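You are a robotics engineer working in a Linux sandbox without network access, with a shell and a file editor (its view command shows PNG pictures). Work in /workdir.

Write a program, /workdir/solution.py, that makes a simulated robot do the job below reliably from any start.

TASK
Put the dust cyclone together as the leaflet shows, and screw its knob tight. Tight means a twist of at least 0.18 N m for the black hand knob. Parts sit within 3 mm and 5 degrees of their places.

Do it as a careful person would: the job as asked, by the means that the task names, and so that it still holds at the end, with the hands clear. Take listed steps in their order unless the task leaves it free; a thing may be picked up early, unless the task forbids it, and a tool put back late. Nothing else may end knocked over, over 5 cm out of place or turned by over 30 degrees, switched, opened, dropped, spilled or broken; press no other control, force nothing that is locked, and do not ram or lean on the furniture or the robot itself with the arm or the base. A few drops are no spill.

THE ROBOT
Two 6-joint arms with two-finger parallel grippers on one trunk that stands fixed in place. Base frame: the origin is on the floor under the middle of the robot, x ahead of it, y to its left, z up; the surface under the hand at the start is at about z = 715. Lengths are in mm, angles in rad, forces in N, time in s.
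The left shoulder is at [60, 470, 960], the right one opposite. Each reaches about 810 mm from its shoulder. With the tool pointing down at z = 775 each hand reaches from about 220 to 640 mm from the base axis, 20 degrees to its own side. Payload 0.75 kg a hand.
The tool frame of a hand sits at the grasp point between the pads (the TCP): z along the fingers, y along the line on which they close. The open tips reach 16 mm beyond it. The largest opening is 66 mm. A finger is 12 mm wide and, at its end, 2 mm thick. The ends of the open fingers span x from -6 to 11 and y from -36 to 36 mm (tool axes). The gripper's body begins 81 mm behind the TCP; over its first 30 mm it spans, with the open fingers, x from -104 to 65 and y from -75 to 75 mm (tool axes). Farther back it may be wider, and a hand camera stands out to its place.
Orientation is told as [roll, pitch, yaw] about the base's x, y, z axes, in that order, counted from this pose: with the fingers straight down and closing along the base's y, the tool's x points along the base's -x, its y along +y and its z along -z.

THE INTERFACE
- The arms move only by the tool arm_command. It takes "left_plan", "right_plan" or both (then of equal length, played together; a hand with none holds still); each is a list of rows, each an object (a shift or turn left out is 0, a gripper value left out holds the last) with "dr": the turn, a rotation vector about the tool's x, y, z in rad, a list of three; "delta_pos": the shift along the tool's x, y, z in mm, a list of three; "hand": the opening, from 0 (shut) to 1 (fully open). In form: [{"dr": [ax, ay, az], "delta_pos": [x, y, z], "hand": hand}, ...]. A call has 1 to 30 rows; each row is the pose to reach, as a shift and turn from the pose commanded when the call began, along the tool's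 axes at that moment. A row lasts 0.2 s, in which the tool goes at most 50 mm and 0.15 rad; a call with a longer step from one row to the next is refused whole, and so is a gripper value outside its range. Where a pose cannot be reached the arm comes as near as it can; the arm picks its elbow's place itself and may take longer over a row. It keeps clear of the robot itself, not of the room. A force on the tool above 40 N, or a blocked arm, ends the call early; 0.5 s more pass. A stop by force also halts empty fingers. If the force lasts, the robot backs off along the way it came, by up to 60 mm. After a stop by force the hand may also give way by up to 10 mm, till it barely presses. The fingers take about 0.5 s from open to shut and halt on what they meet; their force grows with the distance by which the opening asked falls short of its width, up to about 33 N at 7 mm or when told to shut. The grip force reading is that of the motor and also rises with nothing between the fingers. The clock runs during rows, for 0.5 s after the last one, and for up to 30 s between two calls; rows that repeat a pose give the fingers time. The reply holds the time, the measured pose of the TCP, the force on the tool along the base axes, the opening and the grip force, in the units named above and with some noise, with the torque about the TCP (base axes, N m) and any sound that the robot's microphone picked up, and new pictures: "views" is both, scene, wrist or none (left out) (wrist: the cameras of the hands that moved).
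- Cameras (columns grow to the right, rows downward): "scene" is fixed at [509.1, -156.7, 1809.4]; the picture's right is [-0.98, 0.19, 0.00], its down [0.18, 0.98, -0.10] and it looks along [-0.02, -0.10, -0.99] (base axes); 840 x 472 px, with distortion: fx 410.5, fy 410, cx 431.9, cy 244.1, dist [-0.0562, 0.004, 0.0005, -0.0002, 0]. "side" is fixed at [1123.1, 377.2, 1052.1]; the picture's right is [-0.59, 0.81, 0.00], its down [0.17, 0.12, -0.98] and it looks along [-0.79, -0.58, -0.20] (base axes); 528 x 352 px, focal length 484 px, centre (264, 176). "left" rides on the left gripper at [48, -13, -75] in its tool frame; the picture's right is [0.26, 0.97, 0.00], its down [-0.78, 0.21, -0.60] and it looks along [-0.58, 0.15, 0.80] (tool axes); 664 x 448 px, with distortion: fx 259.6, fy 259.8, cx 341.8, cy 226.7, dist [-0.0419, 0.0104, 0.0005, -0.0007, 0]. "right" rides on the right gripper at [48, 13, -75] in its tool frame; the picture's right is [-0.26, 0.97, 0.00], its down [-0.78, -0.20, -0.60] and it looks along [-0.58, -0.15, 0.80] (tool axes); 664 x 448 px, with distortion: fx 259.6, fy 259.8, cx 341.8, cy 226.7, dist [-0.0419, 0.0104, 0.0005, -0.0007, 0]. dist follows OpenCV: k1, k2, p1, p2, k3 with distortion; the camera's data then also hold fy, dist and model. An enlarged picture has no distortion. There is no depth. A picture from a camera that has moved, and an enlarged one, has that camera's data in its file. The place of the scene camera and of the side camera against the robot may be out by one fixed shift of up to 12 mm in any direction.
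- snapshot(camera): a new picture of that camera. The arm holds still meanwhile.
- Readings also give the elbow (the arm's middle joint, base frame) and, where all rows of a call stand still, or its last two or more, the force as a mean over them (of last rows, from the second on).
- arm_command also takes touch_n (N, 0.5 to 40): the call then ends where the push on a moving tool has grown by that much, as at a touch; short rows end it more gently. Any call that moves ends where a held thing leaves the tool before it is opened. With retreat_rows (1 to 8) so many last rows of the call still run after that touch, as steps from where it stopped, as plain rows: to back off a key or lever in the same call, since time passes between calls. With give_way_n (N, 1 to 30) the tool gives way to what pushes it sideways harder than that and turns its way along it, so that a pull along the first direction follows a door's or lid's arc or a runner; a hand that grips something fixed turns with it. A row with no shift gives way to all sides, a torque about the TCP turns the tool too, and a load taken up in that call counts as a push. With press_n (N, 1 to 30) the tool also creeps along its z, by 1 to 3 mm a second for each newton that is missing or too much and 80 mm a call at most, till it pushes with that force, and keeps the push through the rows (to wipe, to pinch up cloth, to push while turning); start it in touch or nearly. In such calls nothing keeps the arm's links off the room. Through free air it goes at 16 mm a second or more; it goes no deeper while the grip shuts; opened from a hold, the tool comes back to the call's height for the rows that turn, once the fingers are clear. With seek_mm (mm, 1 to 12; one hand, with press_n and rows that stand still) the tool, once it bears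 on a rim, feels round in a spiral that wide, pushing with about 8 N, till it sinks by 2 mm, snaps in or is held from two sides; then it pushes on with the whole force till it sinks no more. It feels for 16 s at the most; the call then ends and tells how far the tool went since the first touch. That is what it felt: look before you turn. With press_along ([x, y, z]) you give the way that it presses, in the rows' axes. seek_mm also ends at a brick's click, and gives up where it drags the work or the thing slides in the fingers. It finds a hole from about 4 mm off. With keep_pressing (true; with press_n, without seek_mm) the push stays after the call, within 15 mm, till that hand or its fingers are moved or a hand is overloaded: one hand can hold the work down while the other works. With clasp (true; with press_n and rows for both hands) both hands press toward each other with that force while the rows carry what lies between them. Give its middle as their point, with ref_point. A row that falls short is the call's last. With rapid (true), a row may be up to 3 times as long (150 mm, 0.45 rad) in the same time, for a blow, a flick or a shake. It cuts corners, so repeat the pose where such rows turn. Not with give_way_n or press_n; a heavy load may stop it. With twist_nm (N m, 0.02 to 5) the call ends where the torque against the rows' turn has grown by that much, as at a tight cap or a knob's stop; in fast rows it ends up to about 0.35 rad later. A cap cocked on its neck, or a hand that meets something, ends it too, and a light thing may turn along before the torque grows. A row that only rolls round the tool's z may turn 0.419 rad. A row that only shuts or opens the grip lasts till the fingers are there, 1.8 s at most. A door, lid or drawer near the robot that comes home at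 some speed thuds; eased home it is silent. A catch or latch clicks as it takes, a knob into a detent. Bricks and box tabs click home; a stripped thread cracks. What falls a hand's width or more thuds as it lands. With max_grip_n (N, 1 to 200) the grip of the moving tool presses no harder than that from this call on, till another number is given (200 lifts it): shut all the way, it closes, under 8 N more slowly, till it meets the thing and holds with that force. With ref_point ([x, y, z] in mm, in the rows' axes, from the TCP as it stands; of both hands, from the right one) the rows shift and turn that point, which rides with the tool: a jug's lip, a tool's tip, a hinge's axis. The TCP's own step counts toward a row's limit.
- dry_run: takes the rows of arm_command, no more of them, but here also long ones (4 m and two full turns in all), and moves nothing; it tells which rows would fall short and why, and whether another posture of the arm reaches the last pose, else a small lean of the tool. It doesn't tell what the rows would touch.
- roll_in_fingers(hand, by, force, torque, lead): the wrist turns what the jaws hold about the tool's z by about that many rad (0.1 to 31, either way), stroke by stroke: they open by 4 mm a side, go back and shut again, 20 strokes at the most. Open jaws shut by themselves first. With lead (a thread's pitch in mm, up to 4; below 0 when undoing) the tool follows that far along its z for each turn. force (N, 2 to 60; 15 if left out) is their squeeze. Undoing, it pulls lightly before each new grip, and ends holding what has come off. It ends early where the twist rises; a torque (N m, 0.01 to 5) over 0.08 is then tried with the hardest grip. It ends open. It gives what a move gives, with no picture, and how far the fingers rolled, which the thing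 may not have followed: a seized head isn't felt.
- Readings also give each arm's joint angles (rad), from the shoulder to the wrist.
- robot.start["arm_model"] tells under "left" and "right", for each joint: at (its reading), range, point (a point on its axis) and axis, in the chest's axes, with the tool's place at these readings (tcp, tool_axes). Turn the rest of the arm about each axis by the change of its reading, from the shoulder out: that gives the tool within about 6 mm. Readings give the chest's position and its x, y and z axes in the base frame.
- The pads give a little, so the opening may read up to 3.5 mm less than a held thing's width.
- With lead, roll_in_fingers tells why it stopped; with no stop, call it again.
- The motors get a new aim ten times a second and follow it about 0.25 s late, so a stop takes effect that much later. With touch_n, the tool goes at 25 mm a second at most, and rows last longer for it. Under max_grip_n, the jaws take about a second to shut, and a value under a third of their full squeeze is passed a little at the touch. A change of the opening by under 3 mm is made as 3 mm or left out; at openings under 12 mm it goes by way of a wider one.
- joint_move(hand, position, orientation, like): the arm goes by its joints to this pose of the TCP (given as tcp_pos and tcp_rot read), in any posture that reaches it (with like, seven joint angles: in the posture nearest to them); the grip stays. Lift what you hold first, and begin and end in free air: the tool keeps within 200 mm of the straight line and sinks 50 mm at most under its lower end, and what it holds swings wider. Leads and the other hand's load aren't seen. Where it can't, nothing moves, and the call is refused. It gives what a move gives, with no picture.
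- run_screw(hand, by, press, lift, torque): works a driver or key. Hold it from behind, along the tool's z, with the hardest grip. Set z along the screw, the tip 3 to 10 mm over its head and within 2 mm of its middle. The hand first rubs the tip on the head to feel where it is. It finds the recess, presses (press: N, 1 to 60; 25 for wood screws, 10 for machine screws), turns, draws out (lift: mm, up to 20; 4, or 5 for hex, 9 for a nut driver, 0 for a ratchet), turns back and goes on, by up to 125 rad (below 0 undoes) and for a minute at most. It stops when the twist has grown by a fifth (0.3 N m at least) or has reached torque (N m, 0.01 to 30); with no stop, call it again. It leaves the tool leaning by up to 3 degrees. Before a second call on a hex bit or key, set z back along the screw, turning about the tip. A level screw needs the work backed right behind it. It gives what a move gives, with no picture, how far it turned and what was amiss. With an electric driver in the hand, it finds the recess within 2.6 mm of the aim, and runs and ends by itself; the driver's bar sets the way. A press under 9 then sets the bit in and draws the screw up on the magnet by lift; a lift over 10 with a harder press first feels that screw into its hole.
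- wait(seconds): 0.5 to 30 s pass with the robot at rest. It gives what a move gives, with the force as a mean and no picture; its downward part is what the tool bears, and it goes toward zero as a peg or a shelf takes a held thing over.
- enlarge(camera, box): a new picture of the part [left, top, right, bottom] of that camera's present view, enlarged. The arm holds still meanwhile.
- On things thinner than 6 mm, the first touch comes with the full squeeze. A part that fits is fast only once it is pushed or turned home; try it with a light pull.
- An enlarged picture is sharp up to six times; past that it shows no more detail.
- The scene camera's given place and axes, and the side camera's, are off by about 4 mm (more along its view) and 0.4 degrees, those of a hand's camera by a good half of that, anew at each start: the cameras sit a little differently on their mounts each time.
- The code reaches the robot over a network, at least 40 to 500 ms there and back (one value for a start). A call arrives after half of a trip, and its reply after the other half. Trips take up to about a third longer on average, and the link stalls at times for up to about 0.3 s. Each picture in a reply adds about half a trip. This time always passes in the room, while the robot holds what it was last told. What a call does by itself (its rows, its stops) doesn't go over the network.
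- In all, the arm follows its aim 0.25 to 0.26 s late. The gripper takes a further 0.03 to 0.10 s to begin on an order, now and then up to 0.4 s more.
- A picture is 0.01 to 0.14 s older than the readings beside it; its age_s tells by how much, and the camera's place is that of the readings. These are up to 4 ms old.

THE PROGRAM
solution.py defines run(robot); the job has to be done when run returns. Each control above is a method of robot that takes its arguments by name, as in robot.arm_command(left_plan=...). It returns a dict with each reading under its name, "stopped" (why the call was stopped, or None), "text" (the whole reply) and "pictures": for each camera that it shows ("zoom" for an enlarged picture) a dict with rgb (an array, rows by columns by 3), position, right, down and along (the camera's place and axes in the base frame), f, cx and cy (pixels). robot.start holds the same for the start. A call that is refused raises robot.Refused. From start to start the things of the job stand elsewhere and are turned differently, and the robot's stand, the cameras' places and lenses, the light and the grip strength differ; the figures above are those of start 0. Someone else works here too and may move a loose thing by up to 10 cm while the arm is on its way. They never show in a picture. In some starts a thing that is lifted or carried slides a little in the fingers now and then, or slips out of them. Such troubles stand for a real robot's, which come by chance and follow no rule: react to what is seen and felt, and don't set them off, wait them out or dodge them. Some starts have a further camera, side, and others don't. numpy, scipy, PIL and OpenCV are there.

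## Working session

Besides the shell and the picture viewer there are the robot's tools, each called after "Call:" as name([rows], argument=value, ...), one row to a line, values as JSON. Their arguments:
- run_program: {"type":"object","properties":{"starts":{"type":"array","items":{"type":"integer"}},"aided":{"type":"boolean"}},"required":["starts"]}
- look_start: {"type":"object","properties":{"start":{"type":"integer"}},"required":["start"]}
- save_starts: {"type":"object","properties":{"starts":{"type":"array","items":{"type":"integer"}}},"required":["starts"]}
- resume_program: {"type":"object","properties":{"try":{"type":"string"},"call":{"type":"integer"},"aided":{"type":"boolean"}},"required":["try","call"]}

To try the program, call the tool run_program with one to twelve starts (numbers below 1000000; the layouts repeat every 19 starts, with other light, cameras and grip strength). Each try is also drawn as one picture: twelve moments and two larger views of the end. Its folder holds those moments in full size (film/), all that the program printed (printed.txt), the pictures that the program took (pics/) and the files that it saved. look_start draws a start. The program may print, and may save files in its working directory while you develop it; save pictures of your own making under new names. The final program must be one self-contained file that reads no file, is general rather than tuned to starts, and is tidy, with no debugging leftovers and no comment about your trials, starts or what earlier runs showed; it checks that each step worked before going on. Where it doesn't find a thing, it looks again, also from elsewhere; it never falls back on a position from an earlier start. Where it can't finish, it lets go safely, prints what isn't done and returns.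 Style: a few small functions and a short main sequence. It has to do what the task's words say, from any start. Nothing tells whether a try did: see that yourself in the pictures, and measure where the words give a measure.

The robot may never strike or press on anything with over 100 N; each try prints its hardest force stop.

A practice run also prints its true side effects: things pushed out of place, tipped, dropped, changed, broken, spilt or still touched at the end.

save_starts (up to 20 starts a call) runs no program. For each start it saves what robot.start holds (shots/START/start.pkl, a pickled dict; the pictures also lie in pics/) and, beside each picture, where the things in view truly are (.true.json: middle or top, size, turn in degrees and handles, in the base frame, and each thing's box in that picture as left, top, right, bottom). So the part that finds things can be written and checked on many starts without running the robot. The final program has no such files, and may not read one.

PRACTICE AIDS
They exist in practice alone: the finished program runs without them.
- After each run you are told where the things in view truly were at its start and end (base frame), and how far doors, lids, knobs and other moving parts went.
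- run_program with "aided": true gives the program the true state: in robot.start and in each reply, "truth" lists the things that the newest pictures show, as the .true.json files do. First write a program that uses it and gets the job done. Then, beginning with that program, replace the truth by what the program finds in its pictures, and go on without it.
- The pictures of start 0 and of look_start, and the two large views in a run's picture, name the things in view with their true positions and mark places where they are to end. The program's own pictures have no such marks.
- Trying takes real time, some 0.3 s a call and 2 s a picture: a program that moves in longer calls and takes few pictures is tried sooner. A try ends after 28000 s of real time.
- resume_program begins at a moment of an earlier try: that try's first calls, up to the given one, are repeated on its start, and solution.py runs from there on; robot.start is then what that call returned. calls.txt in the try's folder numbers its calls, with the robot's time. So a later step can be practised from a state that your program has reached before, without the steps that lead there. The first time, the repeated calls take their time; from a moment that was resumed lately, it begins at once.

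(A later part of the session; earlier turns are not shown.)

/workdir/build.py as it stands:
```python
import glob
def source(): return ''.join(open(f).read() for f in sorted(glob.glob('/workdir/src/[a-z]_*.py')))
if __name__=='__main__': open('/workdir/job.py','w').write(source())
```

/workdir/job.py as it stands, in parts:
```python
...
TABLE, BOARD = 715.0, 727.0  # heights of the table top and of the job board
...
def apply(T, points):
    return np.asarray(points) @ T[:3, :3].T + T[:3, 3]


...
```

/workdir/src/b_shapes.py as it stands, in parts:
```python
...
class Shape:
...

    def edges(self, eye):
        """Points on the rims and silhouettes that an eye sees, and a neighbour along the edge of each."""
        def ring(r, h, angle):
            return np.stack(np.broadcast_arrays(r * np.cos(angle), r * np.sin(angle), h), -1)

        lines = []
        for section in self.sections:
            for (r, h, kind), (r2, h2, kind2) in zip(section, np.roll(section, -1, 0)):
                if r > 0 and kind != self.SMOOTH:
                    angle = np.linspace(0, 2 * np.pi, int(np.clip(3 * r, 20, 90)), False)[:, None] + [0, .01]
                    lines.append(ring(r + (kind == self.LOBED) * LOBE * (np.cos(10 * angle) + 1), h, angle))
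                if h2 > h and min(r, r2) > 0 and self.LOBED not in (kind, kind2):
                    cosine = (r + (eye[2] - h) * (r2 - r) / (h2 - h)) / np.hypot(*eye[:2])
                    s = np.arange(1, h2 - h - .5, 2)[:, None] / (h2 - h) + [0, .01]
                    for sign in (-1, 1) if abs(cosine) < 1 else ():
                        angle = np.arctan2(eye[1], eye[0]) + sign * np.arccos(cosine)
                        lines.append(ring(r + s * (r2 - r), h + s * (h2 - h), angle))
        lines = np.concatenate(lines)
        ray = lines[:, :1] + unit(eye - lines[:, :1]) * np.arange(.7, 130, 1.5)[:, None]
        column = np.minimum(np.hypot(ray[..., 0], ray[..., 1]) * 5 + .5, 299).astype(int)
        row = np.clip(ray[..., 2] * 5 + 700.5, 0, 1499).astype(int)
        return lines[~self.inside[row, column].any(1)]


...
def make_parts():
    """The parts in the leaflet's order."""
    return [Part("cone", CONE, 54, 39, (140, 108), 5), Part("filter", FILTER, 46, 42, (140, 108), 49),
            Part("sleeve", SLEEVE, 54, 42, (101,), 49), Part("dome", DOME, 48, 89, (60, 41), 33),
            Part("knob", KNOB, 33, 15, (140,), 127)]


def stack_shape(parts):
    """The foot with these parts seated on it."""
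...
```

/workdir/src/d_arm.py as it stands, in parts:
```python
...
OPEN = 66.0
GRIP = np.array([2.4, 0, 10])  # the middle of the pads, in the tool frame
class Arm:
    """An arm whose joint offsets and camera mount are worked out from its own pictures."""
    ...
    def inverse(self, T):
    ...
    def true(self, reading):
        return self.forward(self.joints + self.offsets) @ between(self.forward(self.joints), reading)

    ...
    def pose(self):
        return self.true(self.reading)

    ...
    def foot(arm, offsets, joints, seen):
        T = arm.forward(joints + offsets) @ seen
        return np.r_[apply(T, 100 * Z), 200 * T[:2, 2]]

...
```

```bash
cd /workdir && cat src/c_vision.py src/d_arm.py
```

```text
# ---------------------------------------------------------------- seeing

# Straight edges of a finger in the tool frame, with y counted from half the opening.
FINGER = np.array([[(-2.7, .4, 17.1), (7.4, .4, 17.1)], [(-2.7, .4, 17.1), (-23.3, 6, -41)],
                   [(7.4, .4, 17.1), (17.9, 5.5, -36)], [(1.2, 2.1, -1.3), (-13.2, 6, -41)],
                   [(1.2, 2.1, -1.3), (8.1, 5.5, -36)], [(7.4, 1.8, 17.1), (17.9, 25.5, -36)]])


def finger_edges(width):
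    edges = FINGER + width / 2 * Y
    return np.array([edges, edges * [1, -1, 1]])


def camera_pose(picture):
    return pose(picture["position"], np.c_[picture["right"], picture["down"], picture["along"]])


def project(lens, points):
    """Pixels of points that are given in the camera's frame."""
    xy = points[..., :2] / np.maximum(points[..., 2:], 1)
    k1, k2 = lens.get("dist", (0, 0))[:2]
    r2 = (xy ** 2).sum(-1, keepdims=True)
    return xy * (1 + k1 * r2 + k2 * r2 ** 2) * [lens["f"], lens.get("fy", lens["f"])] + [lens["cx"], lens["cy"]]


def sample(image, pixels):
    return cv2.remap(image, np.float32(pixels), None, cv2.INTER_LINEAR, borderMode=cv2.BORDER_REPLICATE)


def doubled(normals):
    """Directions as vectors at twice their angle, so that opposite ones are alike."""
    return np.stack([normals[..., 0] ** 2 - normals[..., 1] ** 2, 2 * normals[..., 0] * normals[..., 1]], -1)


class View:
    """A hand camera's picture with the true poses of the camera and the tool."""

    def __init__(self, picture, camera, tool, width=None):
        self.lens, self.camera, self.tool = picture, camera, tool
        self.rgb = np.float32(picture["rgb"])
        self.log = cv2.GaussianBlur(np.log(self.rgb + 25), (0, 0), .8)
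        self.fields = {}
        self.free = np.zeros(self.rgb.shape[:2], np.uint8)  # where no finger and no border is
        self.free[3:-3, 3:-3] = 1
        for finger in finger_edges(width) if width is not None else ():
            corners = np.r_[finger[:, 0], finger[:, 1], finger[:, 1] * 1.4 - finger[:, 0] * .4]
            hull = cv2.convexHull(np.int32(self.pixels(apply(tool, corners))))
            cv2.fillConvexPoly(self.free, hull, 0)
            cv2.polylines(self.free, [hull], True, 0, 7)

    def pixels(self, points):
        return project(self.lens, (points - self.camera[:3, 3]) @ self.camera[:3, :3])

    def scale(self, point):
        """Pixels a millimetre at this point."""
        return self.lens["f"] / ((point - self.camera[:3, 3]) @ self.camera[:3, 2])

    def shows(self, pixels):
        column, row = np.clip(np.int32(pixels), 0, np.array(self.free.shape[::-1]) - 1).T
        return self.free[row, column] > 0

    def trace(self, lines):
        """The points of these edges that are in sight, their pixels and the edges' normals there."""
        pixels = self.pixels(lines)
        seen = self.shows(pixels[:, 0])
        return lines[seen, 0], pixels[seen, 0], unit(pixels[seen, 1] - pixels[seen, 0])[:, ::-1] * [-1, 1]

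    def outline(self, shape, T):
        return self.trace(apply(T, shape.edges(between(T, self.camera)[:3, 3])))

    def field(self, shrink):
        """Where edges run and which way, in the picture made smaller by a factor."""
        if shrink not in self.fields:
            small = cv2.resize(self.log, None, fx=1 / shrink, fy=1 / shrink, interpolation=cv2.INTER_AREA)
            gradient = np.stack([cv2.Sobel(small, -1, 1, 0), cv2.Sobel(small, -1, 0, 1)], -1) / 8
            strength = (gradient ** 2).sum((2, 3))[..., None] + .025 ** 2
            self.fields[shrink] = cv2.GaussianBlur(doubled(gradient).sum(2) / strength, (0, 0), .8)
        return self.fields[shrink]

    def nearest_edges(self, pixels, normals, spread):
        """For each pixel, how far along its normal the likeliest edge lies, and how clear that is."""
        steps = np.arange(-int(2.5 * spread) - 3, int(2.5 * spread) + 4)
        across = pixels[:, None] + normals[:, None] * steps[:, None]
        strip = np.mean([sample(self.log, across + normals[:, None, ::-1] * [k, -k]) for k in (-2, -1, 0, 1, 2)], 0)
        slope = np.linalg.norm(strip[:, 2:] - strip[:, :-2], axis=2) / 2
        before, here, after = slope[:, :-2], slope[:, 1:-1], slope[:, 2:]
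        peak = (here >= before) & (here > after)
        offset = steps[2:-2] + peak * (before - after) / (2 * np.minimum(before + after - 2 * here, -1e-9))
        clear = peak * here ** 2 / (here ** 2 + .02 ** 2)
        best = np.arange(len(pixels)), np.argmax(clear * np.exp(-.5 * (offset / spread) ** 2), 1)
        return offset[best], clear[best]


def search(view, shape, T, reach):
    """Slides the outline over the picture by up to reach mm: the best score and its pose."""
    points, pixels, normals = view.outline(shape, T)
    if len(points) < 30:
        return 0, T
    middle, eye = points.mean(0), view.camera[:3, 3]
    shrink = max(1, round(.7 * view.scale(middle)))
    margin = int(reach * view.scale(middle) / shrink) + 1
    cells = np.int32((pixels + .5) / shrink)
    (left, top), (width, height) = cells.min(0), np.ptp(cells, axis=0) + 1
    stencil = np.zeros((height, width, 2), np.float32)
    np.add.at(stencil, (cells[:, 1] - top, cells[:, 0] - left), doubled(normals) / (len(cells) + 20))
    field = cv2.copyMakeBorder(view.field(shrink), margin, margin + 1, margin, margin + 1, cv2.BORDER_CONSTANT)
    scores = cv2.matchTemplate(field[top:top + height + 2 * margin, left:left + width + 2 * margin], stencil,
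                               cv2.TM_CCORR)
    _, score, _, best = cv2.minMaxLoc(scores)
    shift = view.camera[:3, :2] @ (np.array(best) - margin) * shrink / view.scale(middle)
    return score, turned(T, np.cross(unit(middle - eye), unit(middle + shift - eye)), eye)


def fit(view, shape, T, spreads=(4, 3, 2, 2, 1.5, 1, 1)):
    """Pulls the outline onto the picture's edges: the share of it that is borne out, and the pose."""
    for spread in spreads:
        points, pixels, normals = view.outline(shape, T)
        if len(points) < 30:
            return 0, T
        offset, clear = view.nearest_edges(pixels, normals, spread)
        middle = points.mean(0)
        motions = [X, Y, Z] + [np.cross(axis, points - middle) / 50 for axis in (X, Y, Z)]
        effect = np.stack([((view.pixels(points + m / 10) - pixels) * normals).sum(1) * 10 for m in motions], 1)
        step = np.zeros(6)
        for _ in range(5):
            weight = clear / (1 + (2 * (offset - effect @ step) / spread) ** 2) ** 2
            step = np.linalg.solve(effect.T * weight @ effect + np.diag([.01] * 3 + [.1] * 3),
                                   effect.T @ (weight * offset))
        T = pose(step[:3]) @ turned(T, step[3:] / 50, middle)
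    return weight.mean(), T


def locate(view, shape, T, reach, sway=0):
    """The quality and pose of a shape that lies within reach mm and sway rad of T."""
    middle = apply(T, shape.height / 2 * Z)
    ray = unit(middle - view.camera[:3, 3])
    sways = np.linspace(-sway, sway, 2 * int(np.ceil(sway * shape.height / 5)) + 1)
    depths = np.linspace(-1, 1, 2 * int(np.ceil(min(reach, 12) / 6)) + 1) * min(reach, 12)
    spins = np.arange(4) * np.pi / 20 if shape is KNOB else [0]
    guesses = [pose(ray * depth) @ turned(T, T[:3, :2] @ (a, b), middle) @ pose(turn=spin * Z)
               for a, b, depth, spin in itertools.product(sways, sways, depths, spins)]
    found = sorted((search(view, shape, guess, reach) for guess in guesses), key=lambda f: -f[0])
    return max((fit(view, shape, guess) for _, guess in found[:5]), key=lambda f: f[0])


def mount_error(view, width):
    """How far the camera sits from its stated place on the tool, told by where it sees the fingers."""
    ends = finger_edges(width).reshape(-1, 1, 2, 3)
    share = (np.linspace(.1, .9, 14)[:, None] + [0, .01])[..., None]
    lines = (ends[:, :, :1] * (1 - share) + ends[:, :, 1:] * share).reshape(-1, 2, 3)
    error = np.zeros(3)
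    for step, count in ((1, 9), (.25, 4)):
        points, _, normals = view.trace(apply(view.tool, lines - error))
        shifts = step * np.array(list(itertools.product(range(-count, count + 1), repeat=3)))
        pixels = view.pixels(points - (shifts @ view.tool[:3, :3].T)[:, None])
        shrink = 2 if step == 1 else 1
        scores = (sample(view.field(shrink), (pixels + .5) / shrink - .5) * doubled(normals)).sum((1, 2))
        error = error + shifts[scores.argmax()]
    return error


# ---------------------------------------------------------------- the arms

UPPER_ARM, FOREARM, HAND, CRANK = 305.9, 300.0, 199.7, .1959
FRICTION = np.array([4.5, 11, 7, 4, 3, 5]) / 1000  # how far each joint trails its aim
OPEN = 66.0
GRIP = np.array([2.4, 0, 10])  # the middle of the pads, in the tool frame


class Arm:
    """An arm whose joint offsets and camera mount are worked out from its own pictures."""

    def __init__(self, robot, side):
        self.robot, self.side, self.sign = robot, side, 1 if side == "right" else -1
        model = robot.start["arm_model"][side]
        self.shoulder = np.add(model["point"][1], robot.start["chest position"])
        self.limits = np.delete(model["range"], 2, 0).T
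        self.offsets, self.sightings = np.zeros(6), []
        self.read(robot.start)
        self.aim = self.joints.copy()
        self.lens = robot.start["pictures"][side]
        self.stated_mount = self.mount = between(self.reading, camera_pose(self.lens))
        view = View(self.lens, camera_pose(self.lens), self.reading)
        self.mount = pose(mount_error(view, self.width)) @ self.stated_mount

    def forward(self, q):
        swing, pitch = pose(self.shoulder, self.sign * q[0] * Z), pose(turn=(q[1] + CRANK) * Y)
        wrist = swing @ pitch @ pose(UPPER_ARM * Z, (q[2] - CRANK) * Y) @ pose(FOREARM * Z, self.sign * q[3] * Z)
        return wrist @ pose(turn=q[4] * Y) @ pose(HAND * Z, self.sign * q[5] * Z)

    def stretch(self, T):
        """The distance from the shoulder to the wrist."""
        return np.linalg.norm(apply(T, -HAND * Z) - self.shoulder)

    def inverse(self, T):
        x, y, z = apply(T, -HAND * Z) - self.shoulder
        bend = np.arccos(np.clip((self.stretch(T) ** 2 - UPPER_ARM ** 2 - FOREARM ** 2)
                                 / (2 * UPPER_ARM * FOREARM), -1, 1))
        upper = np.arctan2(np.hypot(x, y), z) - np.arctan2(FOREARM * np.sin(bend), UPPER_ARM + FOREARM * np.cos(bend))
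        swing = np.arctan2(y, x)
        R = between(pose(turn=swing * Z) @ pose(turn=(upper + bend) * Y), T)
        wrist = np.arctan2(R[1, 2], R[0, 2]), np.arccos(np.clip(R[2, 2], -1, 1)), np.arctan2(R[2, 1], -R[2, 0])
        return np.array([swing, upper - CRANK, bend + CRANK, *wrist]) * [self.sign, 1, 1, self.sign, 1, self.sign]

    def read(self, reply):
        self.joints = np.delete(reply[self.side + "_joint angles"], 2)
        turn = Rotation.from_euler("xyz", reply[self.side + "_tcp_rot"]).as_matrix() * [-1, 1, -1]
        self.reading = pose(reply[self.side + "_tcp_pos"], turn)
        self.width, self.reply = reply[self.side + "_width"], reply

    def true(self, reading):
        return self.forward(self.joints + self.offsets) @ between(self.forward(self.joints), reading)

    @property
    def pose(self):
        return self.true(self.reading)

    def look(self, shape=None, T=None, margin=0):
        """A picture from the hand's camera: all of it, or enlarged round a shape."""
        if shape is None:
            picture = self.robot.snapshot(camera=self.side)["pictures"][self.side]
        else:
            rims = [(r * np.cos(a), r * np.sin(a), h) for r, h, _ in np.concatenate(shape.sections) for a in range(7)]
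            points = apply(between(self.pose @ self.mount, T), rims)
            pixels, pad = project(self.lens, points), margin * self.lens["f"] / max(points[:, 2].mean(), 50)
            size = np.array(self.lens["rgb"].shape[1::-1])
            low = np.clip(pixels.min(0) - pad, 0, size - 60)
            high = np.clip(pixels.max(0) + pad, low + 60, size)
            picture = self.robot.enlarge(camera=self.side, box=[int(v) for v in (*low, *high)])["pictures"]["zoom"]
        tool = self.true(camera_pose(picture) @ np.linalg.inv(self.stated_mount))
        return View(picture, tool @ self.mount, tool, self.width)

    def command(self, path, **options):
        """Sends the aim through these joint angles or poses."""
        start = self.forward(self.aim)
        steps = [between(start, T) for T in path]
        rows = [{"delta_pos": T[:3, 3].tolist(), "dr": rotvec(T).tolist()} for T in steps]
        self.read(self.robot.arm_command(**{self.side + "_plan": rows}, **options))
        self.aim = self.inverse(path[-1])

    def ease(self):
        """In free air the aim lies no farther from the joints than their friction allows."""
        here = self.inverse(self.reading)
        self.aim = here + np.clip(self.aim - here, -1.3 * FRICTION, 1.3 * FRICTION)

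    def step(self, goal, speed=15, extra=(0, 0, 0), **options):
        """One straight move toward a true pose, with the aim put ahead by each joint's friction."""
        here = self.inverse(self.reading)
        change = self.inverse(goal) - self.inverse(self.pose)
        end = pose(extra) @ self.forward(here + change + FRICTION * np.clip(change / .004, -1, 1))
        start = self.forward(self.aim)
        shift, turn = end[:3, 3] - start[:3, 3], rotvec(between(start, end))
        count = int(np.clip(max(np.linalg.norm(shift) / speed, np.linalg.norm(turn) / .1), 1, 29)) + 1
        self.command([pose(shift * s) @ start @ pose(turn=turn * s) for s in np.arange(1, count + 1) / count],
                     **options)

    def move(self, goal, within=4.0, point=GRIP, speed=15, tries=8):
        """Moves in free air till a point of the tool is at its goal; the height counts half."""
        for _ in range(tries):
            self.step(goal, speed)
            self.ease()
            miss = np.linalg.norm((apply(self.pose, point) - apply(goal, point)) * [1, 1, .5])
            if miss < within:
                break
        return miss

    def travel(self, goal, height):
        """A long move by the joints, with the tool no lower than a height on the way."""
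        def raised(T):
            return pose(max(0, height - T[2, 3]) * Z) @ T

        if self.pose[2, 3] < height - 10:
            self.move(self.within_reach(raised(self.pose)), 15, speed=25)
        start, end = self.aim, self.inverse(self.within_reach(raised(goal))) - self.offsets
        count = int(max(np.abs(end - start).sum() / .13, np.abs(end - start)[:3].max() / .05)) + 2
        path = [self.forward(start + (end - start) * (1 - np.cos(np.pi * s)) / 4 + (end - start) * s / 2)
                for s in np.arange(1, count + 1) / count]
        floor = np.linspace(self.forward(start)[2, 3], path[-1][2, 3], count + 1)[1:]
        path = [self.within_reach(pose(max(0, z - T[2, 3]) * Z) @ T, 603) for T, z in zip(path, floor)]
        for first in range(0, count, 20):
            self.command(path[first:first + 20])
        self.ease()
        self.move(goal, speed=25)

    def within_reach(self, T, limit=595):
        """T drawn in toward the shoulder, level, as far as the arm's length asks."""
        out = apply(T, -HAND * Z) - self.shoulder
        excess = np.hypot(*out[:2]) - np.sqrt(limit ** 2 - out[2] ** 2)
        return pose(-max(0, excess) * unit(out * [1, 1, 0])) @ T

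    def fingers(self, width, force=200):
        rows = [{"hand": float(np.clip(width / OPEN, 0, 1))}] * 2
        self.read(self.robot.arm_command(**{self.side + "_plan": rows}, max_grip_n=force))


def calibrate(arms):
    """Finds the joint offsets with which all sightings show the foot upright, on the board and in one place."""
    def foot(arm, offsets, joints, seen):
        T = arm.forward(joints + offsets) @ seen
        return np.r_[apply(T, 100 * Z), 200 * T[:2, 2]]

    for _ in range(3):
        rows, wanted = [np.diag([30] * 12 + [0, 0, .5])], [np.r_[-30 * arms[0].offsets, -30 * arms[1].offsets, 0, 0, 0]]
        for k, arm in enumerate(arms):
            for sighting in arm.sightings:
                now, row = foot(arm, arm.offsets, *sighting), np.zeros((5, 15))
                row[:, 6 * k:6 * k + 6] = np.transpose([foot(arm, arm.offsets + d / 1000, *sighting) - now
                                                        for d in np.eye(6)]) * 1000
                row[:3, 12:] = -np.eye(3)
                rows.append(row)
                wanted.append(np.array([0, 0, BOARD + 100, 0, 0]) - now)
        change = np.linalg.lstsq(np.concatenate(rows), np.concatenate(wanted), rcond=None)[0]
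        for k, arm in enumerate(arms):
            arm.offsets = arm.offsets + change[6 * k:6 * k + 6]
    return pose(change[12:] + BOARD * Z)
```

View /workdir/start0/pics/000_scene.png

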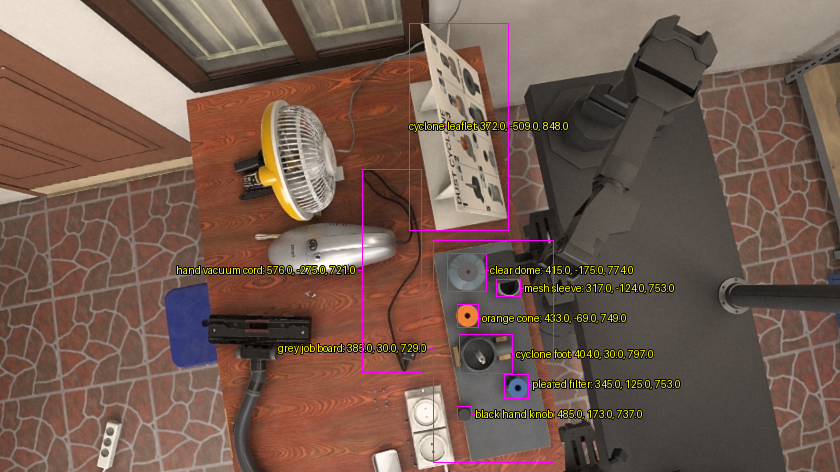

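```bash
cd /workdir && cat dev.py tmp/mont.py solution.py; ls runs/008_start7 runs/008_start7/pics | head -50; python3 - <<'E'
import json,glob
for s in range(19):
    fs=glob.glob(f'shots/{s}/**/*scene*.true.json',recursive=True)
    d=json.load(open(fs[0]))
    if s==0: print(json.dumps(d)[:2500])
    break
E
```

```text
import numpy as np, cv2, pickle
from scipy.spatial.transform import Rotation as Rot
DOWN=np.diag([-1.,1,-1])
def rpy(r,p,y): return Rot.from_euler('xyz',[r,p,y]).as_matrix()@DOWN
def proj(p,X):
    d=np.array(X,float)-p['position']
    z=d@p['along']; x,y=d@p['right']/z,d@p['down']/z
    k=p.get('dist',[0,0,0,0,0]); r=x*x+y*y; s=1+k[0]*r+k[1]*r*r
    return np.stack([p['cx']+p['f']*(x*s+2*k[2]*x*y+k[3]*(r+2*x*x)),p['cy']+p.get('fy',p['f'])*(y*s+k[2]*(r+2*y*y)+2*k[3]*x*y)],-1)
class Arm:
    def __init__(s,robot,side):
        s.robot,s.side=robot,side; s.read(robot.start); s.cp,s.cR=s.p.copy(),s.R.copy()
    def read(s,r):
        s.r=r; s.p=np.array(r[s.side+'_tcp_pos']); s.R=rpy(*r[s.side+'_tcp_rot']); return r
    def cmd(s,p,R,step=25,hand=None,hold=0,**kw):
        "commanded pose to p,R"
        d=s.cR.T@(np.array(p,float)-s.cp); w=Rot.from_matrix(s.cR.T@R).as_rotvec()
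        n=int(max(1,np.ceil(np.linalg.norm(d)/step),np.ceil(np.linalg.norm(w)/0.13)))
        rows=[dict(delta_pos=list(d*i/n),dr=list(w*i/n)) for i in range(1,n+1)]
        if hand is not None: rows[0]['hand']=hand
        rows+=[dict(rows[-1]) for _ in range(hold)]
        s.cp,s.cR=np.array(p,float),R
        return s.read(s.robot.arm_command(**{s.side+'_plan':rows},**kw))
    def err(s): return np.round(s.p-s.cp,1),np.round(np.degrees(Rot.from_matrix(s.R@s.cR.T).as_rotvec()),2)
    def zoom(s,pts,pic=None):
        pic=pic or s.robot.snapshot(camera=s.side)['pictures'][s.side]
        u=proj(pic,pts); lo=np.maximum(u.min(0),0); hi=np.minimum(u.max(0),[663,447])
        return s.robot.enlarge(camera=s.side,box=[int(lo[0]),int(lo[1]),int(hi[0]),int(hi[1])])['pictures']['zoom']
def box(c,r,z0,z1): return np.array([[c[0]+a*r,c[1]+b*r,z] for a in(-1,1) for b in(-1,1) for z in(z0,z1)])
SH={'left':np.array([60,470,960.]),'right':np.array([60,-470,960.])}
CAM={'left':np.array([48,-13,-75.]),'right':np.array([48,13,-75.])}
def fk(M,q):
    R=np.eye(3); t=np.zeros(3); ax=[];pt=[]
    for j in (0,1,3,4,5,6):
        a=np.array(M['axis'][j]); a/=np.linalg.norm(a); p=np.array(M['point'][j])
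        ax.append(R@a); pt.append(R@p+t)
        Q=Rot.from_rotvec(a*(q[j]-M['at'][j])).as_matrix()
        t=t+R@(p-Q@p); R=R@Q
    p=R@M['tcp']+t
    J=np.array([np.r_[np.cross(a,p-c),a] for a,c in zip(ax,pt)]).T
    return p+[0,0,960],R@np.array(M['tool_axes']).T,J
def viewpose(side,X,tilt,dist,dpsi=0):
    X=np.array(X,float); d=X-SH[side]; R=rpy(0,-np.radians(tilt),np.arctan2(d[1],d[0])+dpsi)
    los=np.array([-.24,-.07*np.sign(CAM[side][1]),.97])
    return X-R@(dist*los+CAM[side]),R
def reach(side,p,R): return np.linalg.norm(p-200*R[:,2]-SH[side])
np.set_printoptions(suppress=True,linewidth=200,precision=2)
import pickle,cv2,numpy as np,sys
def mont(ims,cols,scale=1.0):
    ims=[cv2.resize(i,None,fx=scale,fy=scale,interpolation=cv2.INTER_AREA if scale<1 else cv2.INTER_CUBIC) for i in ims]
    h=max(i.shape[0] for i in ims); w=max(i.shape[1] for i in ims)
    rows=(len(ims)+cols-1)//cols
    out=np.zeros((rows*h,cols*w,3),np.uint8)
    for k,i in enumerate(ims):
        out[(k//cols)*h:(k//cols)*h+i.shape[0],(k%cols)*w:(k%cols)*w+i.shape[1]]=i
    return out
if __name__=='__main__':
    for cam in ['scene','side']:
        ims=[]
        for s in range(19):
            d=pickle.load(open(f'shots/{s}/start.pkl','rb'))
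            im=d['pictures'][cam]['rgb'][...,::-1].copy()
            cv2.putText(im,str(s),(10,40),0,1.3,(0,255,255),3)
            ims.append(im)
        cv2.imwrite(f'tmp/all_{cam}.png',mont(ims,4,0.58 if cam=='scene' else 0.9))
import sys,os,time; sys.path.insert(0,'/workdir')
from dev import *
def run(robot):
    L,R=Arm(robot,'left'),Arm(robot,'right')
    log=[]
    def keep(tag,p): log.append(dict(tag=tag,z=p,r={k:v for k,v in L.r.items() if k not in('pictures','truth')}))
    R.cmd([330,-300,1000],rpy(0,0,0.3))
    L.cmd([400,130,930],rpy(0,0,0),hold=2)
    for h in (1,.8,.5,.25,0,1):
        L.cmd(L.cp,L.cR,hand=h,hold=5); keep(('own',h),robot.snapshot(camera='left')['pictures']['left']); print(h,L.r['left_width'],L.r['left_finger_force'])
    R.cmd([400,-130,930],rpy(0,-1.0,np.pi/2),hold=2)
    for y in (0,-np.pi/2,-np.pi):
        L.cmd([400,130,930],rpy(0,0,y),hold=2)
        pic=robot.snapshot(camera='right')['pictures']['right']
        keep(('other',y),R.zoom(box(L.p,110,900,1130),pic)); keep(('tip',y),R.zoom(box(L.p,45,900,1000),pic))
        u=proj(robot.start['pictures']['side'],L.p+[0,0,70]); keep(('side',y),robot.enlarge(camera='side',box=[int(u[0]-40),max(0,int(u[1]-28)),int(u[0]+40),int(u[1]+28)])['pictures']['zoom'])
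    pickle.dump(log,open('log.pkl','wb'))
runs/008_start7:
calls.txt
film
film.png
log.pkl
pics
printed.txt
solution.py

runs/008_start7/pics:
000_left.json
000_left.png
000_right.json
000_right.png
000_scene.json
000_scene.png
000_side.json
000_side.png
005_left.json
005_left.png
007_left.json
007_left.png
010_left.json
010_left.png
012_left.json
012_left.png
014_left.json
014_left.png
017_left.json
017_left.png
021_right.json
021_right.png
022_zoom.json
022_zoom.png
023_zoom.json
023_zoom.png
024_zoom.json
024_zoom.png
026_right.json
026_right.png
027_zoom.json
027_zoom.png
028_zoom.json
028_zoom.png
029_zoom.json
029_zoom.png
032_right.json
032_right.png
033_zoom.json
033_zoom.png
{"time_s": 0.0, "things": [{"name": "orange cone", "centre": [433.0, -69.0, 749.0], "size": [54.0, 54.0, 44.0], "yaw": 72.0, "tilt": 0, "foot_top_z": [727.0, 771.0], "box": [457, 304, 478, 327]}, {"name": "pleated filter", "centre": [345.0, 125.0, 753.0], "size": [47.0, 47.0, 52.0], "yaw": -142.0, "tilt": 0, "foot_top_z": [727.0, 779.0], "box": [504, 374, 528, 398]}, {"name": "mesh sleeve", "centre": [317.0, -124.0, 753.0], "size": [55.0, 55.0, 52.0], "yaw": 132.0, "tilt": 0, "foot_top_z": [727.0, 779.0], "box": [496, 279, 520, 296]}, {"name": "clear dome", "centre": [415.0, -175.0, 774.0], "size": [93.0, 93.0, 94.0], "yaw": -90.0, "tilt": 0, "foot_top_z": [727.0, 821.0], "box": [447, 253, 486, 291]}, {"name": "black hand knob", "centre": [485.0, 173.0, 737.0], "size": [34.0, 34.0, 21.0], "yaw": 76.0, "tilt": 0, "foot_top_z": [727.0, 748.0], "box": [457, 406, 471, 421]}, {"name": "cyclone foot", "centre": [404.0, 30.0, 797.0], "size": [92.0, 131.0, 140.0], "yaw": -90.0, "tilt": 0, "foot_top_z": [727.0, 867.0], "box": [459, 334, 512, 373]}, {"name": "grey job board", "centre": [385.0, 30.0, 729.0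], "size": [540.0, 210.0, 28.0], "yaw": -90.0, "tilt": 0, "foot_top_z": [715.0, 743.0], "box": [433, 240, 553, 462]}, {"name": "cyclone leaflet", "centre": [372.0, -509.0, 848.0], "size": [420.0, 193.0, 265.0], "yaw": -90.0, "tilt": 0, "foot_top_z": [715.0, 980.0], "box": [409, 23, 508, 230]}, {"name": "hand vacuum cord", "centre": [576.0, -275.0, 721.0], "corners": [[612.0, 43.0, 725.0], [610.0, -490.0, 718.0], [630.0, -495.0, 718.0], [617.0, 44.0, 725.0]], "top_z": 757.0, "box": [362, 169, 421, 372]}]}
```

View /workdir/start0/pics/000_right.png

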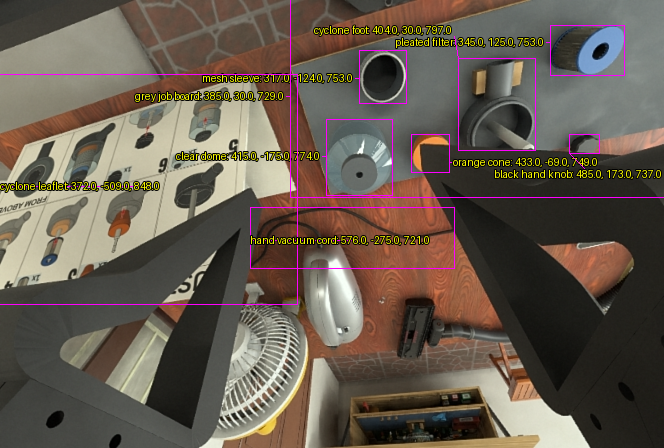

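View /workdir/start0/pics/000_side.png

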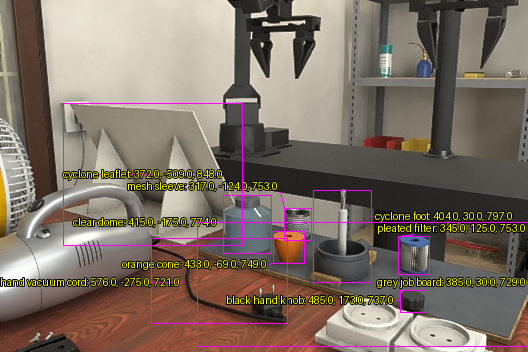

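```bash
cd /workdir && cat > tmp/truth.py <<'E'
import json,glob,numpy as np
NAMES={'orange cone':'cone','pleated filter':'filter','mesh sleeve':'sleeve','clear dome':'dome','black hand knob':'knob','cyclone foot':'foot'}
def things(s):
    out={}
    for f in sorted(glob.glob(f'/workdir/shots/{s}/**/*.true.json',recursive=True)):
        for t in json.load(open(f))['things']: out.setdefault(NAMES.get(t['name'],t['name']),t)
    return out
if __name__=='__main__':
    for s in range(19):
        T=things(s)
        print(s,' '.join(f"{k}:{tuple(int(v) for v in T[k]['centre'])}"+(f"t{T[k]['tilt']}y{T[k]['yaw']:.0f}" if T[k]['tilt'] else '') for k in ['foot','cone','filter','sleeve','dome','knob'] if k in T), 'leaf',T.get('cyclone leaflet',{}).get('centre'),T.get('cyclone leaflet',{}).get('yaw'))
    print(things(9)['cone']); print(things(16)['knob']); print(things(9).keys())
E
python3 tmp/truth.py; python3 - <<'E'
import pickle
d=pickle.load(open('/workdir/shots/7/start.pkl','rb'))
print(d.keys()); print(d['arm_model']['left']); print(d['text'][:1500])
for s in range(19):
    d=pickle.load(open(f'/workdir/shots/{s}/start.pkl','rb'))
    print(s,d['left_tcp_pos'],d['right_tcp_pos'],d['chest position'],list(d['pictures']),[round(v) for v in d['pictures']['scene']['position']])
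E
```

```text
0 foot:(404, 30, 797) cone:(433, -69, 749) filter:(345, 125, 753) sleeve:(317, -124, 753) dome:(415, -175, 774) knob:(485, 173, 737) leaf [372.0, -509.0, 848.0] -90.0
1 foot:(404, 30, 797) cone:(406, 209, 749) filter:(308, 223, 753) sleeve:(345, -80, 753) dome:(339, -182, 774) knob:(489, 196, 737) leaf None None
2 foot:(404, -20, 797) cone:(397, 164, 749) filter:(478, 213, 753) sleeve:(313, -250, 753) dome:(419, -202, 774) knob:(436, 72, 737) leaf None None
3 foot:(354, -70, 797) cone:(406, 91, 749) filter:(329, 164, 753) sleeve:(267, -281, 753) dome:(383, -288, 774) knob:(405, -184, 737) leaf [338.0, -596.0, 848.0] -89.0
4 foot:(404, -120, 797) cone:(320, 13, 749) filter:(477, 121, 753) sleeve:(333, -217, 753) dome:(368, -337, 774) knob:(437, 24, 737) leaf None None
5 foot:(304, 30, 797) cone:(339, 130, 749) filter:(236, 283, 753) sleeve:(245, -80, 753) dome:(315, -175, 774) knob:(312, 296, 737) leaf None None
6 foot:(454, 30, 797) cone:(385, 285, 749) filter:(528, 179, 753) sleeve:(482, -78, 753) dome:(465, -175, 774) knob:(347, 131, 737) leaf None None
7 foot:(354, 30, 797) cone:(307, 172, 749) filter:(319, 258, 753) sleeve:(261, -158, 753) dome:(407, -99, 774) knob:(411, 172, 737) leaf None None
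8 foot:(354, -120, 797) cone:(274, 93, 749) filter:(398, -6, 753) sleeve:(400, -229, 753) dome:(315, -342, 774) knob:(429, 133, 737) leaf None None
9 foot:(454, -20, 797) cone:(493, 276, 737)t73y127 filter:(409, 101, 753) sleeve:(369, -189, 753) dome:(490, -147, 774) knob:(536, 223, 737) leaf [436.0, -537.0, 848.0] -93.0
10 foot:(404, -120, 797) cone:(482, 106, 749) filter:(356, 99, 753) sleeve:(330, -275, 753) dome:(450, -278, 774) knob:(480, -27, 737) leaf [407.0, -628.0, 848.0] -91.0
11 foot:(404, -20, 797) cone:(505, 83, 744)t25y15 filter:(395, 233, 753) sleeve:(345, -197, 753) dome:(461, -136, 774) knob:(471, 164, 737) leaf None None
12 foot:(404, -70, 797) cone:(335, 72, 749) filter:(425, 111, 753) sleeve:(441, 28, 753) dome:(453, -221, 774) knob:(323, 185, 737) leaf None None
13 foot:(354, -70, 797) cone:(336, 244, 737)t73y176 filter:(428, 124, 753) sleeve:(372, -170, 753) dome:(350, -286, 774) knob:(418, 19, 737) leaf None None
14 foot:(404, -70, 797) cone:(368, 148, 749) filter:(507, 122, 748)t25y138 sleeve:(323, -214, 753) dome:(427, -293, 774) knob:(401, 218, 725) leaf None None
15 foot:(304, -70, 797) cone:(281, 68, 749) filter:(301, 182, 753) sleeve:(363, -178, 753) dome:(289, -288, 774) knob:(366, 69, 737) leaf None None
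16 foot:(454, -70, 797) cone:(498, 42, 749) filter:(420, 126, 753) sleeve:(369, -290, 753) dome:(498, -251, 774) knob:(559, 155, 732)t90y-90 leaf [438.0, -570.0, 848.0] -91.0
17 foot:(354, -20, 797) cone:(410, 70, 749) filter:(335, 213, 753) sleeve:(395, -120, 753) dome:(365, -225, 774) knob:(384, 135, 737) leaf None None
18 foot:(404, 30, 797) cone:(350, 145, 749) filter:(432, 288, 753) sleeve:(326, 229, 753) dome:(433, -139, 774) knob:(503, 98, 728)t13y-172 leaf None None
{'name': 'orange cone', 'centre': [493.0, 276.0, 737.0], 'size': [54.0, 54.0, 44.0], 'yaw': 127.0, 'tilt': 73, 'foot_top_z': [699.0, 775.0], 'box': [343, 155, 378, 191]}
{'name': 'black hand knob', 'centre': [559.0, 155.0, 732.0], 'size': [34.0, 34.0, 21.0], 'yaw': -90.0, 'tilt': 90, 'foot_top_z': [708.0, 756.0], 'box': [338, 216, 357, 235]}
dict_keys(['cone', 'filter', 'sleeve', 'dome', 'knob', 'foot', 'grey job board', 'black hand vacuum plug', 'hand vacuum cord', 'cyclone leaflet'])
dict_keys(['stopped', 'text', 'clock', 'left_tcp_pos', 'left_tcp_rot', 'left_wrist_force', 'left_torque', 'left_width', 'left_finger_force', 'left_joint angles', 'left_elbow', 'right_tcp_pos', 'right_tcp_rot', 'right_wrist_force', 'right_torque', 'right_width', 'right_finger_force', 'right_joint angles', 'right_elbow', 'chest position', 'chest axes', 'pictures', 'arm_model'])
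{'at': [0.68644, 0.04049, 0.00017, 1.48074, -0.00087, 1.63991, 0.6826], 'range': [[-3.05433, 3.05433], [-1.81514, 1.22173], [0.0, 0.0], [0.03491, 3.10669], [-3.05433, 3.05433], [-1.8326, 2.19911], [-3.05433, 3.05433]], 'point': [[60.0, 470.0, -48.0], [60.0, 470.0, 0.0], [60.0, 470.0, 0.0], [115.4, 424.6, 297.3], [269.9, 298.0, 307.3], [347.2, 234.7, 312.2], [345.6, 236.0, 207.5]], 'axis': [[0.0, 0.0, -1.0], [0.6338, 0.7735, 0.0], [0.0, 0.0, 0.0], [0.6338, 0.7735, 0.0], [-0.7725, 0.6331, -0.0495], [0.6338, 0.7735, 0.0008], [0.0146, -0.013, 0.9998]], 'slides': [False, False, False, False, False, False, False], 'tcp': [344.3, 237.3, 112.5], 'tool_axes': [[-0.9999, 0.0029, 0.0138], [0.0031, 0.9999, 0.0129], [-0.0138, 0.013, -0.9998]]}
clock: 0.0
left_tcp_pos: [344.5, 237.3, 1072.6]
left_tcp_rot: [0.012, 0.014, -0.004]
left_wrist_force: [0.1, 0.5, 0.3]
left_torque: [-0.03, -0.03, 0.0]
left_width: 66.0
left_finger_force: 0.1
left_joint angles: [0.686, 0.04, 0.0, 1.48, 0.0, 1.641, 0.682]
left_elbow: [114.9, 425.1, 1257.0]
right_tcp_pos: [348.7, -45.0, 987.0]
right_tcp_rot: [-0.017, 0.014, 0.009]
right_wrist_force: [-1.0, -0.1, 0.6]
right_torque: [-0.02, 0.06, 0.01]
right_width: 66.0
right_finger_force: 0.0
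right_joint angles: [0.974, 0.6, 0.0, 0.929, 0.002, 1.635, 0.965]
right_elbow: [183.1, -288.9, 1174.2]
chest position: [0.1, 0.1, 960.1]
chest axes: [[1.0, 0.0, 0.0], [0.0, 1.0, 0.0], [0.0, 0.0, 1.0]]
0 [316.4, 159.6, 1072.3] [308.1, -173.5, 1058.9] [-0.1, 0.0, 960.2] ['scene', 'right', 'left', 'side'] [509, -157, 1809]
1 [396.7, 270.8, 1042.4] [347.5, -53.2, 1026.7] [0.0, -0.0, 960.0] ['scene', 'right', 'left', 'side'] [283, -325, 1840]
2 [315.8, 158.9, 1038.4] [328.1, -129.8, 1016.2] [-0.0, 0.0, 960.2] ['scene', 'right', 'left', 'side'] [686, -446, 1827]
3 [348.5, 54.3, 1021.0] [437.9, -401.0, 1045.5] [-0.0, 0.1, 960.0] ['scene', 'right', 'left', 'side'] [752, -384, 1806]
4 [349.4, 48.9, 978.0] [367.2, -284.5, 1081.1] [0.0, -0.1, 959.9] ['scene', 'right', 'left', 'side'] [-125, -36, 1498]
5 [346.9, 234.0, 1064.1] [342.5, -83.0, 982.4] [-0.0, -0.0, 959.9] ['scene', 'right', 'left', 'side'] [-135, -22, 1480]
6 [318.2, 154.2, 1018.3] [346.1, -62.9, 1001.7] [-0.0, 0.2, 960.1] ['scene', 'right', 'left', 'side'] [892, -69, 1811]
7 [344.5, 237.3, 1072.6] [348.7, -45.0, 987.0] [0.1, 0.1, 960.1] ['scene', 'right', 'left', 'side'] [794, -144, 1782]
8 [277.4, 83.4, 1074.6] [350.3, -228.1, 1040.5] [0.0, 0.1, 960.0] ['scene', 'right', 'left', 'side'] [784, -433, 2173]
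9 [358.0, 217.3, 1067.2] [323.3, -142.2, 995.9] [0.1, -0.1, 960.0] ['scene', 'right', 'left', 'side'] [305, -392, 1860]
10 [282.2, 62.4, 1067.3] [420.2, -281.9, 1025.5] [0.0, 0.1, 960.0] ['scene', 'right', 'left', 'side'] [525, -133, 1841]
11 [310.3, 170.3, 1058.5] [325.1, -136.7, 1040.3] [-0.0, -0.0, 960.1] ['scene', 'right', 'left', 'side'] [716, -498, 1820]
12 [311.1, 170.3, 1051.1] [384.6, -158.9, 977.9] [-0.2, -0.0, 960.2] ['scene', 'right', 'left', 'side'] [614, -97, 1789]
13 [326.2, 136.1, 999.1] [313.7, -162.7, 1067.6] [-0.1, -0.1, 960.0] ['scene', 'right', 'left', 'side'] [704, -397, 1879]
14 [330.0, 125.8, 995.2] [330.6, -123.3, 1014.0] [0.0, -0.0, 960.1] ['scene', 'right', 'left', 'side'] [810, -366, 1830]
15 [332.2, 120.4, 982.8] [357.8, -214.4, 982.0] [0.1, -0.0, 960.0] ['scene', 'right', 'left', 'side'] [670, -366, 1833]
16 [341.8, 87.4, 1010.6] [353.0, -224.1, 1009.2] [-0.1, 0.0, 960.0] ['scene', 'right', 'left', 'side'] [684, -358, 1813]
17 [329.8, 127.5, 1001.1] [334.8, -110.2, 1001.8] [0.2, -0.0, 959.8] ['scene', 'right', 'left', 'side'] [444, -186, 1835]
18 [298.8, 190.4, 1081.8] [348.0, -50.9, 1017.5] [-0.1, 0.2, 959.9] ['scene', 'right', 'left', 'side'] [663, 172, 1775]
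```

```bash
cd /workdir && cat > src/e_plan.py <<'E'


# ---------------------------------------------------------------- planning

class Room:
    """What a hand has to keep clear of: round things by their shapes, the rest as boxes."""

    def __init__(self, foot, things):
        x, y = foot[:2, 3]
        self.things = things
        self.boxes = np.array([
            [(-999, -999, 0), (999, 999, TABLE)],
            [(x - 144, y - 270, 0), (x + 67, y + 270, BOARD)],
            [(x - 90, y - 32, 0), (x, y + 32, BOARD + 35)],  # the foot's spout
            [(-999, -999, 820), (203, 999, 888)],  # the robot's stand
            [(x - 160, -999, 0), (x + 120, y - 285, TABLE + 270)],  # the leaflet
            [(x + 88, y + 90, 0), (999, 999, TABLE + 45)],  # the sockets
            [(x + 140, -999, 0), (999, y + 90, TABLE + 200)]])  # other things on the table

    def clearance(self, tools, width=OPEN):
        """For each tool pose, the least distance between the hand and the room."""
        fingers = [(x, side * (y + width / 2), z, r) for x, y, z, r in FINGER_BALLS for side in (-1, 1)]
        balls = np.array(fingers + BODY_BALLS)
        points = np.einsum("nij,bj->nbi", tools[:, :3, :3], balls[:, :3]) + tools[:, None, :3, 3]
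        away = [np.linalg.norm(points - np.clip(points, low, high), axis=-1) for low, high in self.boxes]
        away += [shape.distance(apply(np.linalg.inv(T), points)) for shape, T in self.things]
        return (np.min(away, 0) - balls[:, 3]).min(1)


FINGER_BALLS = [(2.4, 1, 13, 4), (2, 4, 0, 8), (0, 9, -20, 13), (0, 14, -45, 18)]
BODY_BALLS = ([(0, y, -101, 20) for y in range(-60, 61, 20)] + [(52, y, -82, 17) for y in (-14, 14)]
              + [(x, y, -120, 28) for x in (-45, -82) for y in (-12, 12)] + [(0, 0, z, 40) for z in (-150, -200)])


def grasp(height, tilt, azimuth=0):
    """The tool's pose on a part: the pads at this height, the fingers tilted against its axis."""
    return pose(height * Z, azimuth * Z) @ pose(turn=(np.pi - tilt) * Y) @ pose(-GRIP)


def best_azimuth(arm, room, T, height, tilt, path, width=OPEN):
    """The cost and azimuth of the best way to hold a part at T. The path lists further tool poses to pass."""
    azimuths = np.radians(np.arange(0, 360, 10))
    tools = np.array([[S for S in path(T @ grasp(height, tilt, a))] for a in azimuths])
    clear = room.clearance(tools.reshape(-1, 4, 4), width).reshape(len(azimuths), -1).min(1)
    costs = np.array([max(arm.strain(S) for S in way) for way in tools]) + np.exp((6 - clear) / 4)
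    costs[clear < 2] = np.inf
    return costs.min(), azimuths[costs.argmin()]
E
python3 - <<'E'
import re
p='/workdir/src/b_shapes.py'; s=open(p).read()
s=s.replace('''    def edges(self, eye):''','''    def distance(self, points):
        """How far points lie outside the shape, with its hollows and undercuts filled."""
        r, h = np.concatenate(self.sections)[:, :2].T
        out, up = np.hypot(points[..., :1], points[..., 1:2]), points[..., 2:]
        return np.hypot(np.maximum(out - r, 0), up - np.clip(up, 0, h)).min(-1)

    def edges(self, eye):''')
open(p,'w').write(s)
p='/workdir/src/d_arm.py'; s=open(p).read()
s=s.replace('''    def read(self, reply):''','''    def strain(self, T):
        """A cost that grows toward the ends of the arm's reach and of its joints' ranges."""
        q, stretch = self.inverse(T), self.stretch(T)
        if stretch > REACH or (np.abs(q - self.limits.mean(0)) > np.ptp(self.limits, axis=0) / 2 - .15).any():
            return np.inf
        return np.exp((stretch - 590) / 12) + .1 * (q[3] ** 2 + q[5] ** 2) + np.exp((.45 - q[4]) * 8)

    def read(self, reply):''')
s=s.replace("OPEN = 66.0","REACH = 598.0  # the longest stretch from shoulder to wrist that is used\nOPEN = 66.0")
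open(p,'w').write(s)
E
python3 build.py; cat > tmp/plantest.py <<'E'
import sys,pickle,time; sys.path[:0]=['/workdir','/workdir/tmp']
from job import *
from truth import things
np.set_printoptions(suppress=True,precision=2,linewidth=200)
class R: pass
def tpose(t,h):
    T=pose(t['centre'],np.radians(t['yaw'])*Z)
    return T
for s in range(19):
    r=R(); r.start=pickle.load(open(f'/workdir/shots/{s}/start.pkl','rb'))
    arms=[Arm(r,'left'),Arm(r,'right')]
    th=things(s); foot=pose(np.r_[np.add(th['foot']['centre'][:2],[19.5,0]),BOARD])
    parts=make_parts()
    for p in parts: p.pose=pose(np.array(th[p.name]['centre'])-p.shape.height/2*Z)
    line=[]
    t0=time.time()
    for k,p in enumerate(parts):
        room=Room(foot,[(q.shape,q.pose) for q in parts[k+1:]]+[(stack_shape(parts[:k]),foot)])
        best=[]
        for arm in arms:
            for tilt in np.radians([0,5,-5,10,-10,15,20,-20,25,30,-30,40,-40]):
                c1,a1=best_azimuth(arm,room,p.pose,p.grip_height,tilt,lambda S:[S,S@pose(-60*Z)])
                if c1==np.inf: continue
                c2,a2=best_azimuth(arm,room,foot@pose((p.seat+(12 if k==0 else 0))*Z),p.grip_height,tilt,lambda S:[S,pose((150-p.seat)*Z)@S],p.width+6)
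                best.append((c1+c2+(tilt/.3)**2,arm.side[0],round(np.degrees(tilt)),round(np.degrees(a1)),round(np.degrees(a2))))
        b=min(best); line.append(f'{p.name} {b[0]:.1f} {b[1:]}')
    print(s,' | '.join(line),round(time.time()-t0,1))
E
python3 tmp/plantest.py
```

```text
0 cone 2.6 ('r', 20, 120, 50) | filter 0.7 ('l', 5, 310, 310) | sleeve 4.2 ('l', 20, 290, 290) | dome 2.5 ('r', 20, 330, 50) | knob 1.7 ('l', 5, 0, 310) 1.3
1 cone 1.4 ('l', 10, 20, 310) | filter 1.1 ('l', 10, 230, 310) | sleeve 3.3 ('l', 15, 300, 310) | dome 2.6 ('r', 20, 330, 50) | knob 1.7 ('l', 5, 0, 310) 1.3
2 cone 2.3 ('l', 15, 20, 310) | filter 1.6 ('l', 15, 10, 310) | sleeve 4.2 ('r', -20, 60, 180) | dome 1.2 ('r', 10, 40, 50) | knob 2.5 ('l', 15, 280, 310) 1.1
3 cone 2.7 ('l', 20, 10, 300) | filter 2.3 ('l', 20, 230, 300) | sleeve 3.1 ('r', -10, 40, 0) | dome 0.8 ('r', -10, 50, 130) | knob 1.4 ('r', 0, 40, 50) 1.2
4 cone 0.9 ('r', 0, 60, 40) | filter 6.6 ('l', 40, 20, 290) | sleeve 2.5 ('r', 0, 40, 40) | dome 0.8 ('r', -5, 50, 70) | knob 2.3 ('r', 15, 50, 40) 1.3
5 cone 0.9 ('l', 0, 310, 300) | filter 3.5 ('l', -30, 0, 50) | sleeve 4.5 ('r', -20, 0, 300) | dome 1.3 ('r', 10, 330, 60) | knob 1.7 ('l', -5, 330, 300) 1.2
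6 cone 2.3 ('l', 15, 60, 310) | filter 1.3 ('l', 15, 0, 310) | sleeve 5.7 ('r', 25, 320, 50) | dome 3.9 ('r', 30, 330, 50) | knob 2.6 ('l', 15, 240, 310) 1.2
7 cone 1.1 ('l', 0, 310, 310) | filter 0.5 ('l', 0, 320, 310) | sleeve 4.3 ('r', -20, 40, 280) | dome 1.4 ('r', 15, 30, 60) | knob 1.5 ('l', 0, 310, 310) 1.2
8 cone 2.2 ('r', 15, 120, 100) | filter 0.3 ('r', 5, 50, 50) | sleeve 2.5 ('r', 0, 60, 50) | dome 0.8 ('r', -10, 50, 50) | knob 4.8 ('l', 30, 30, 300) 1.3
9 cone 3.5 ('l', 25, 270, 310) | filter 2.8 ('l', 25, 250, 310) | sleeve 4.0 ('r', 15, 330, 50) | dome 2.0 ('r', 20, 70, 50) | knob 3.6 ('l', 20, 20, 310) 1.3
10 cone 7.4 ('l', 40, 20, 320) | filter 1.9 ('r', 20, 60, 0) | sleeve 2.6 ('r', -5, 40, 40) | dome 0.2 ('r', 0, 40, 40) | knob 9.2 ('l', 40, 330, 290) 1.2
11 cone 3.4 ('l', -20, 200, 100) | filter 1.8 ('l', 15, 250, 310) | sleeve 3.3 ('r', 10, 330, 50) | dome 1.1 ('r', 15, 40, 50) | knob 2.5 ('l', 15, 10, 310) 1.2
12 cone 1.3 ('r', 10, 60, 50) | filter 3.2 ('l', 25, 250, 300) | sleeve 3.6 ('r', 15, 40, 50) | dome 0.4 ('r', 5, 40, 50) | knob 4.3 ('l', 25, 220, 300) 1.4
13 cone 3.0 ('l', 20, 60, 300) | filter 2.1 ('l', 20, 10, 300) | sleeve 2.4 ('r', 0, 50, 50) | dome 0.7 ('r', -5, 50, 10) | knob 3.3 ('l', 20, 310, 300) 1.2Traceback (most recent call last):
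  File "/workdir/tmp/plantest.py", line 26, in <module>
    b=min(best); line.append(f'{p.name} {b[0]:.1f} {b[1:]}')
ValueError: min() iterable argument is empty
```

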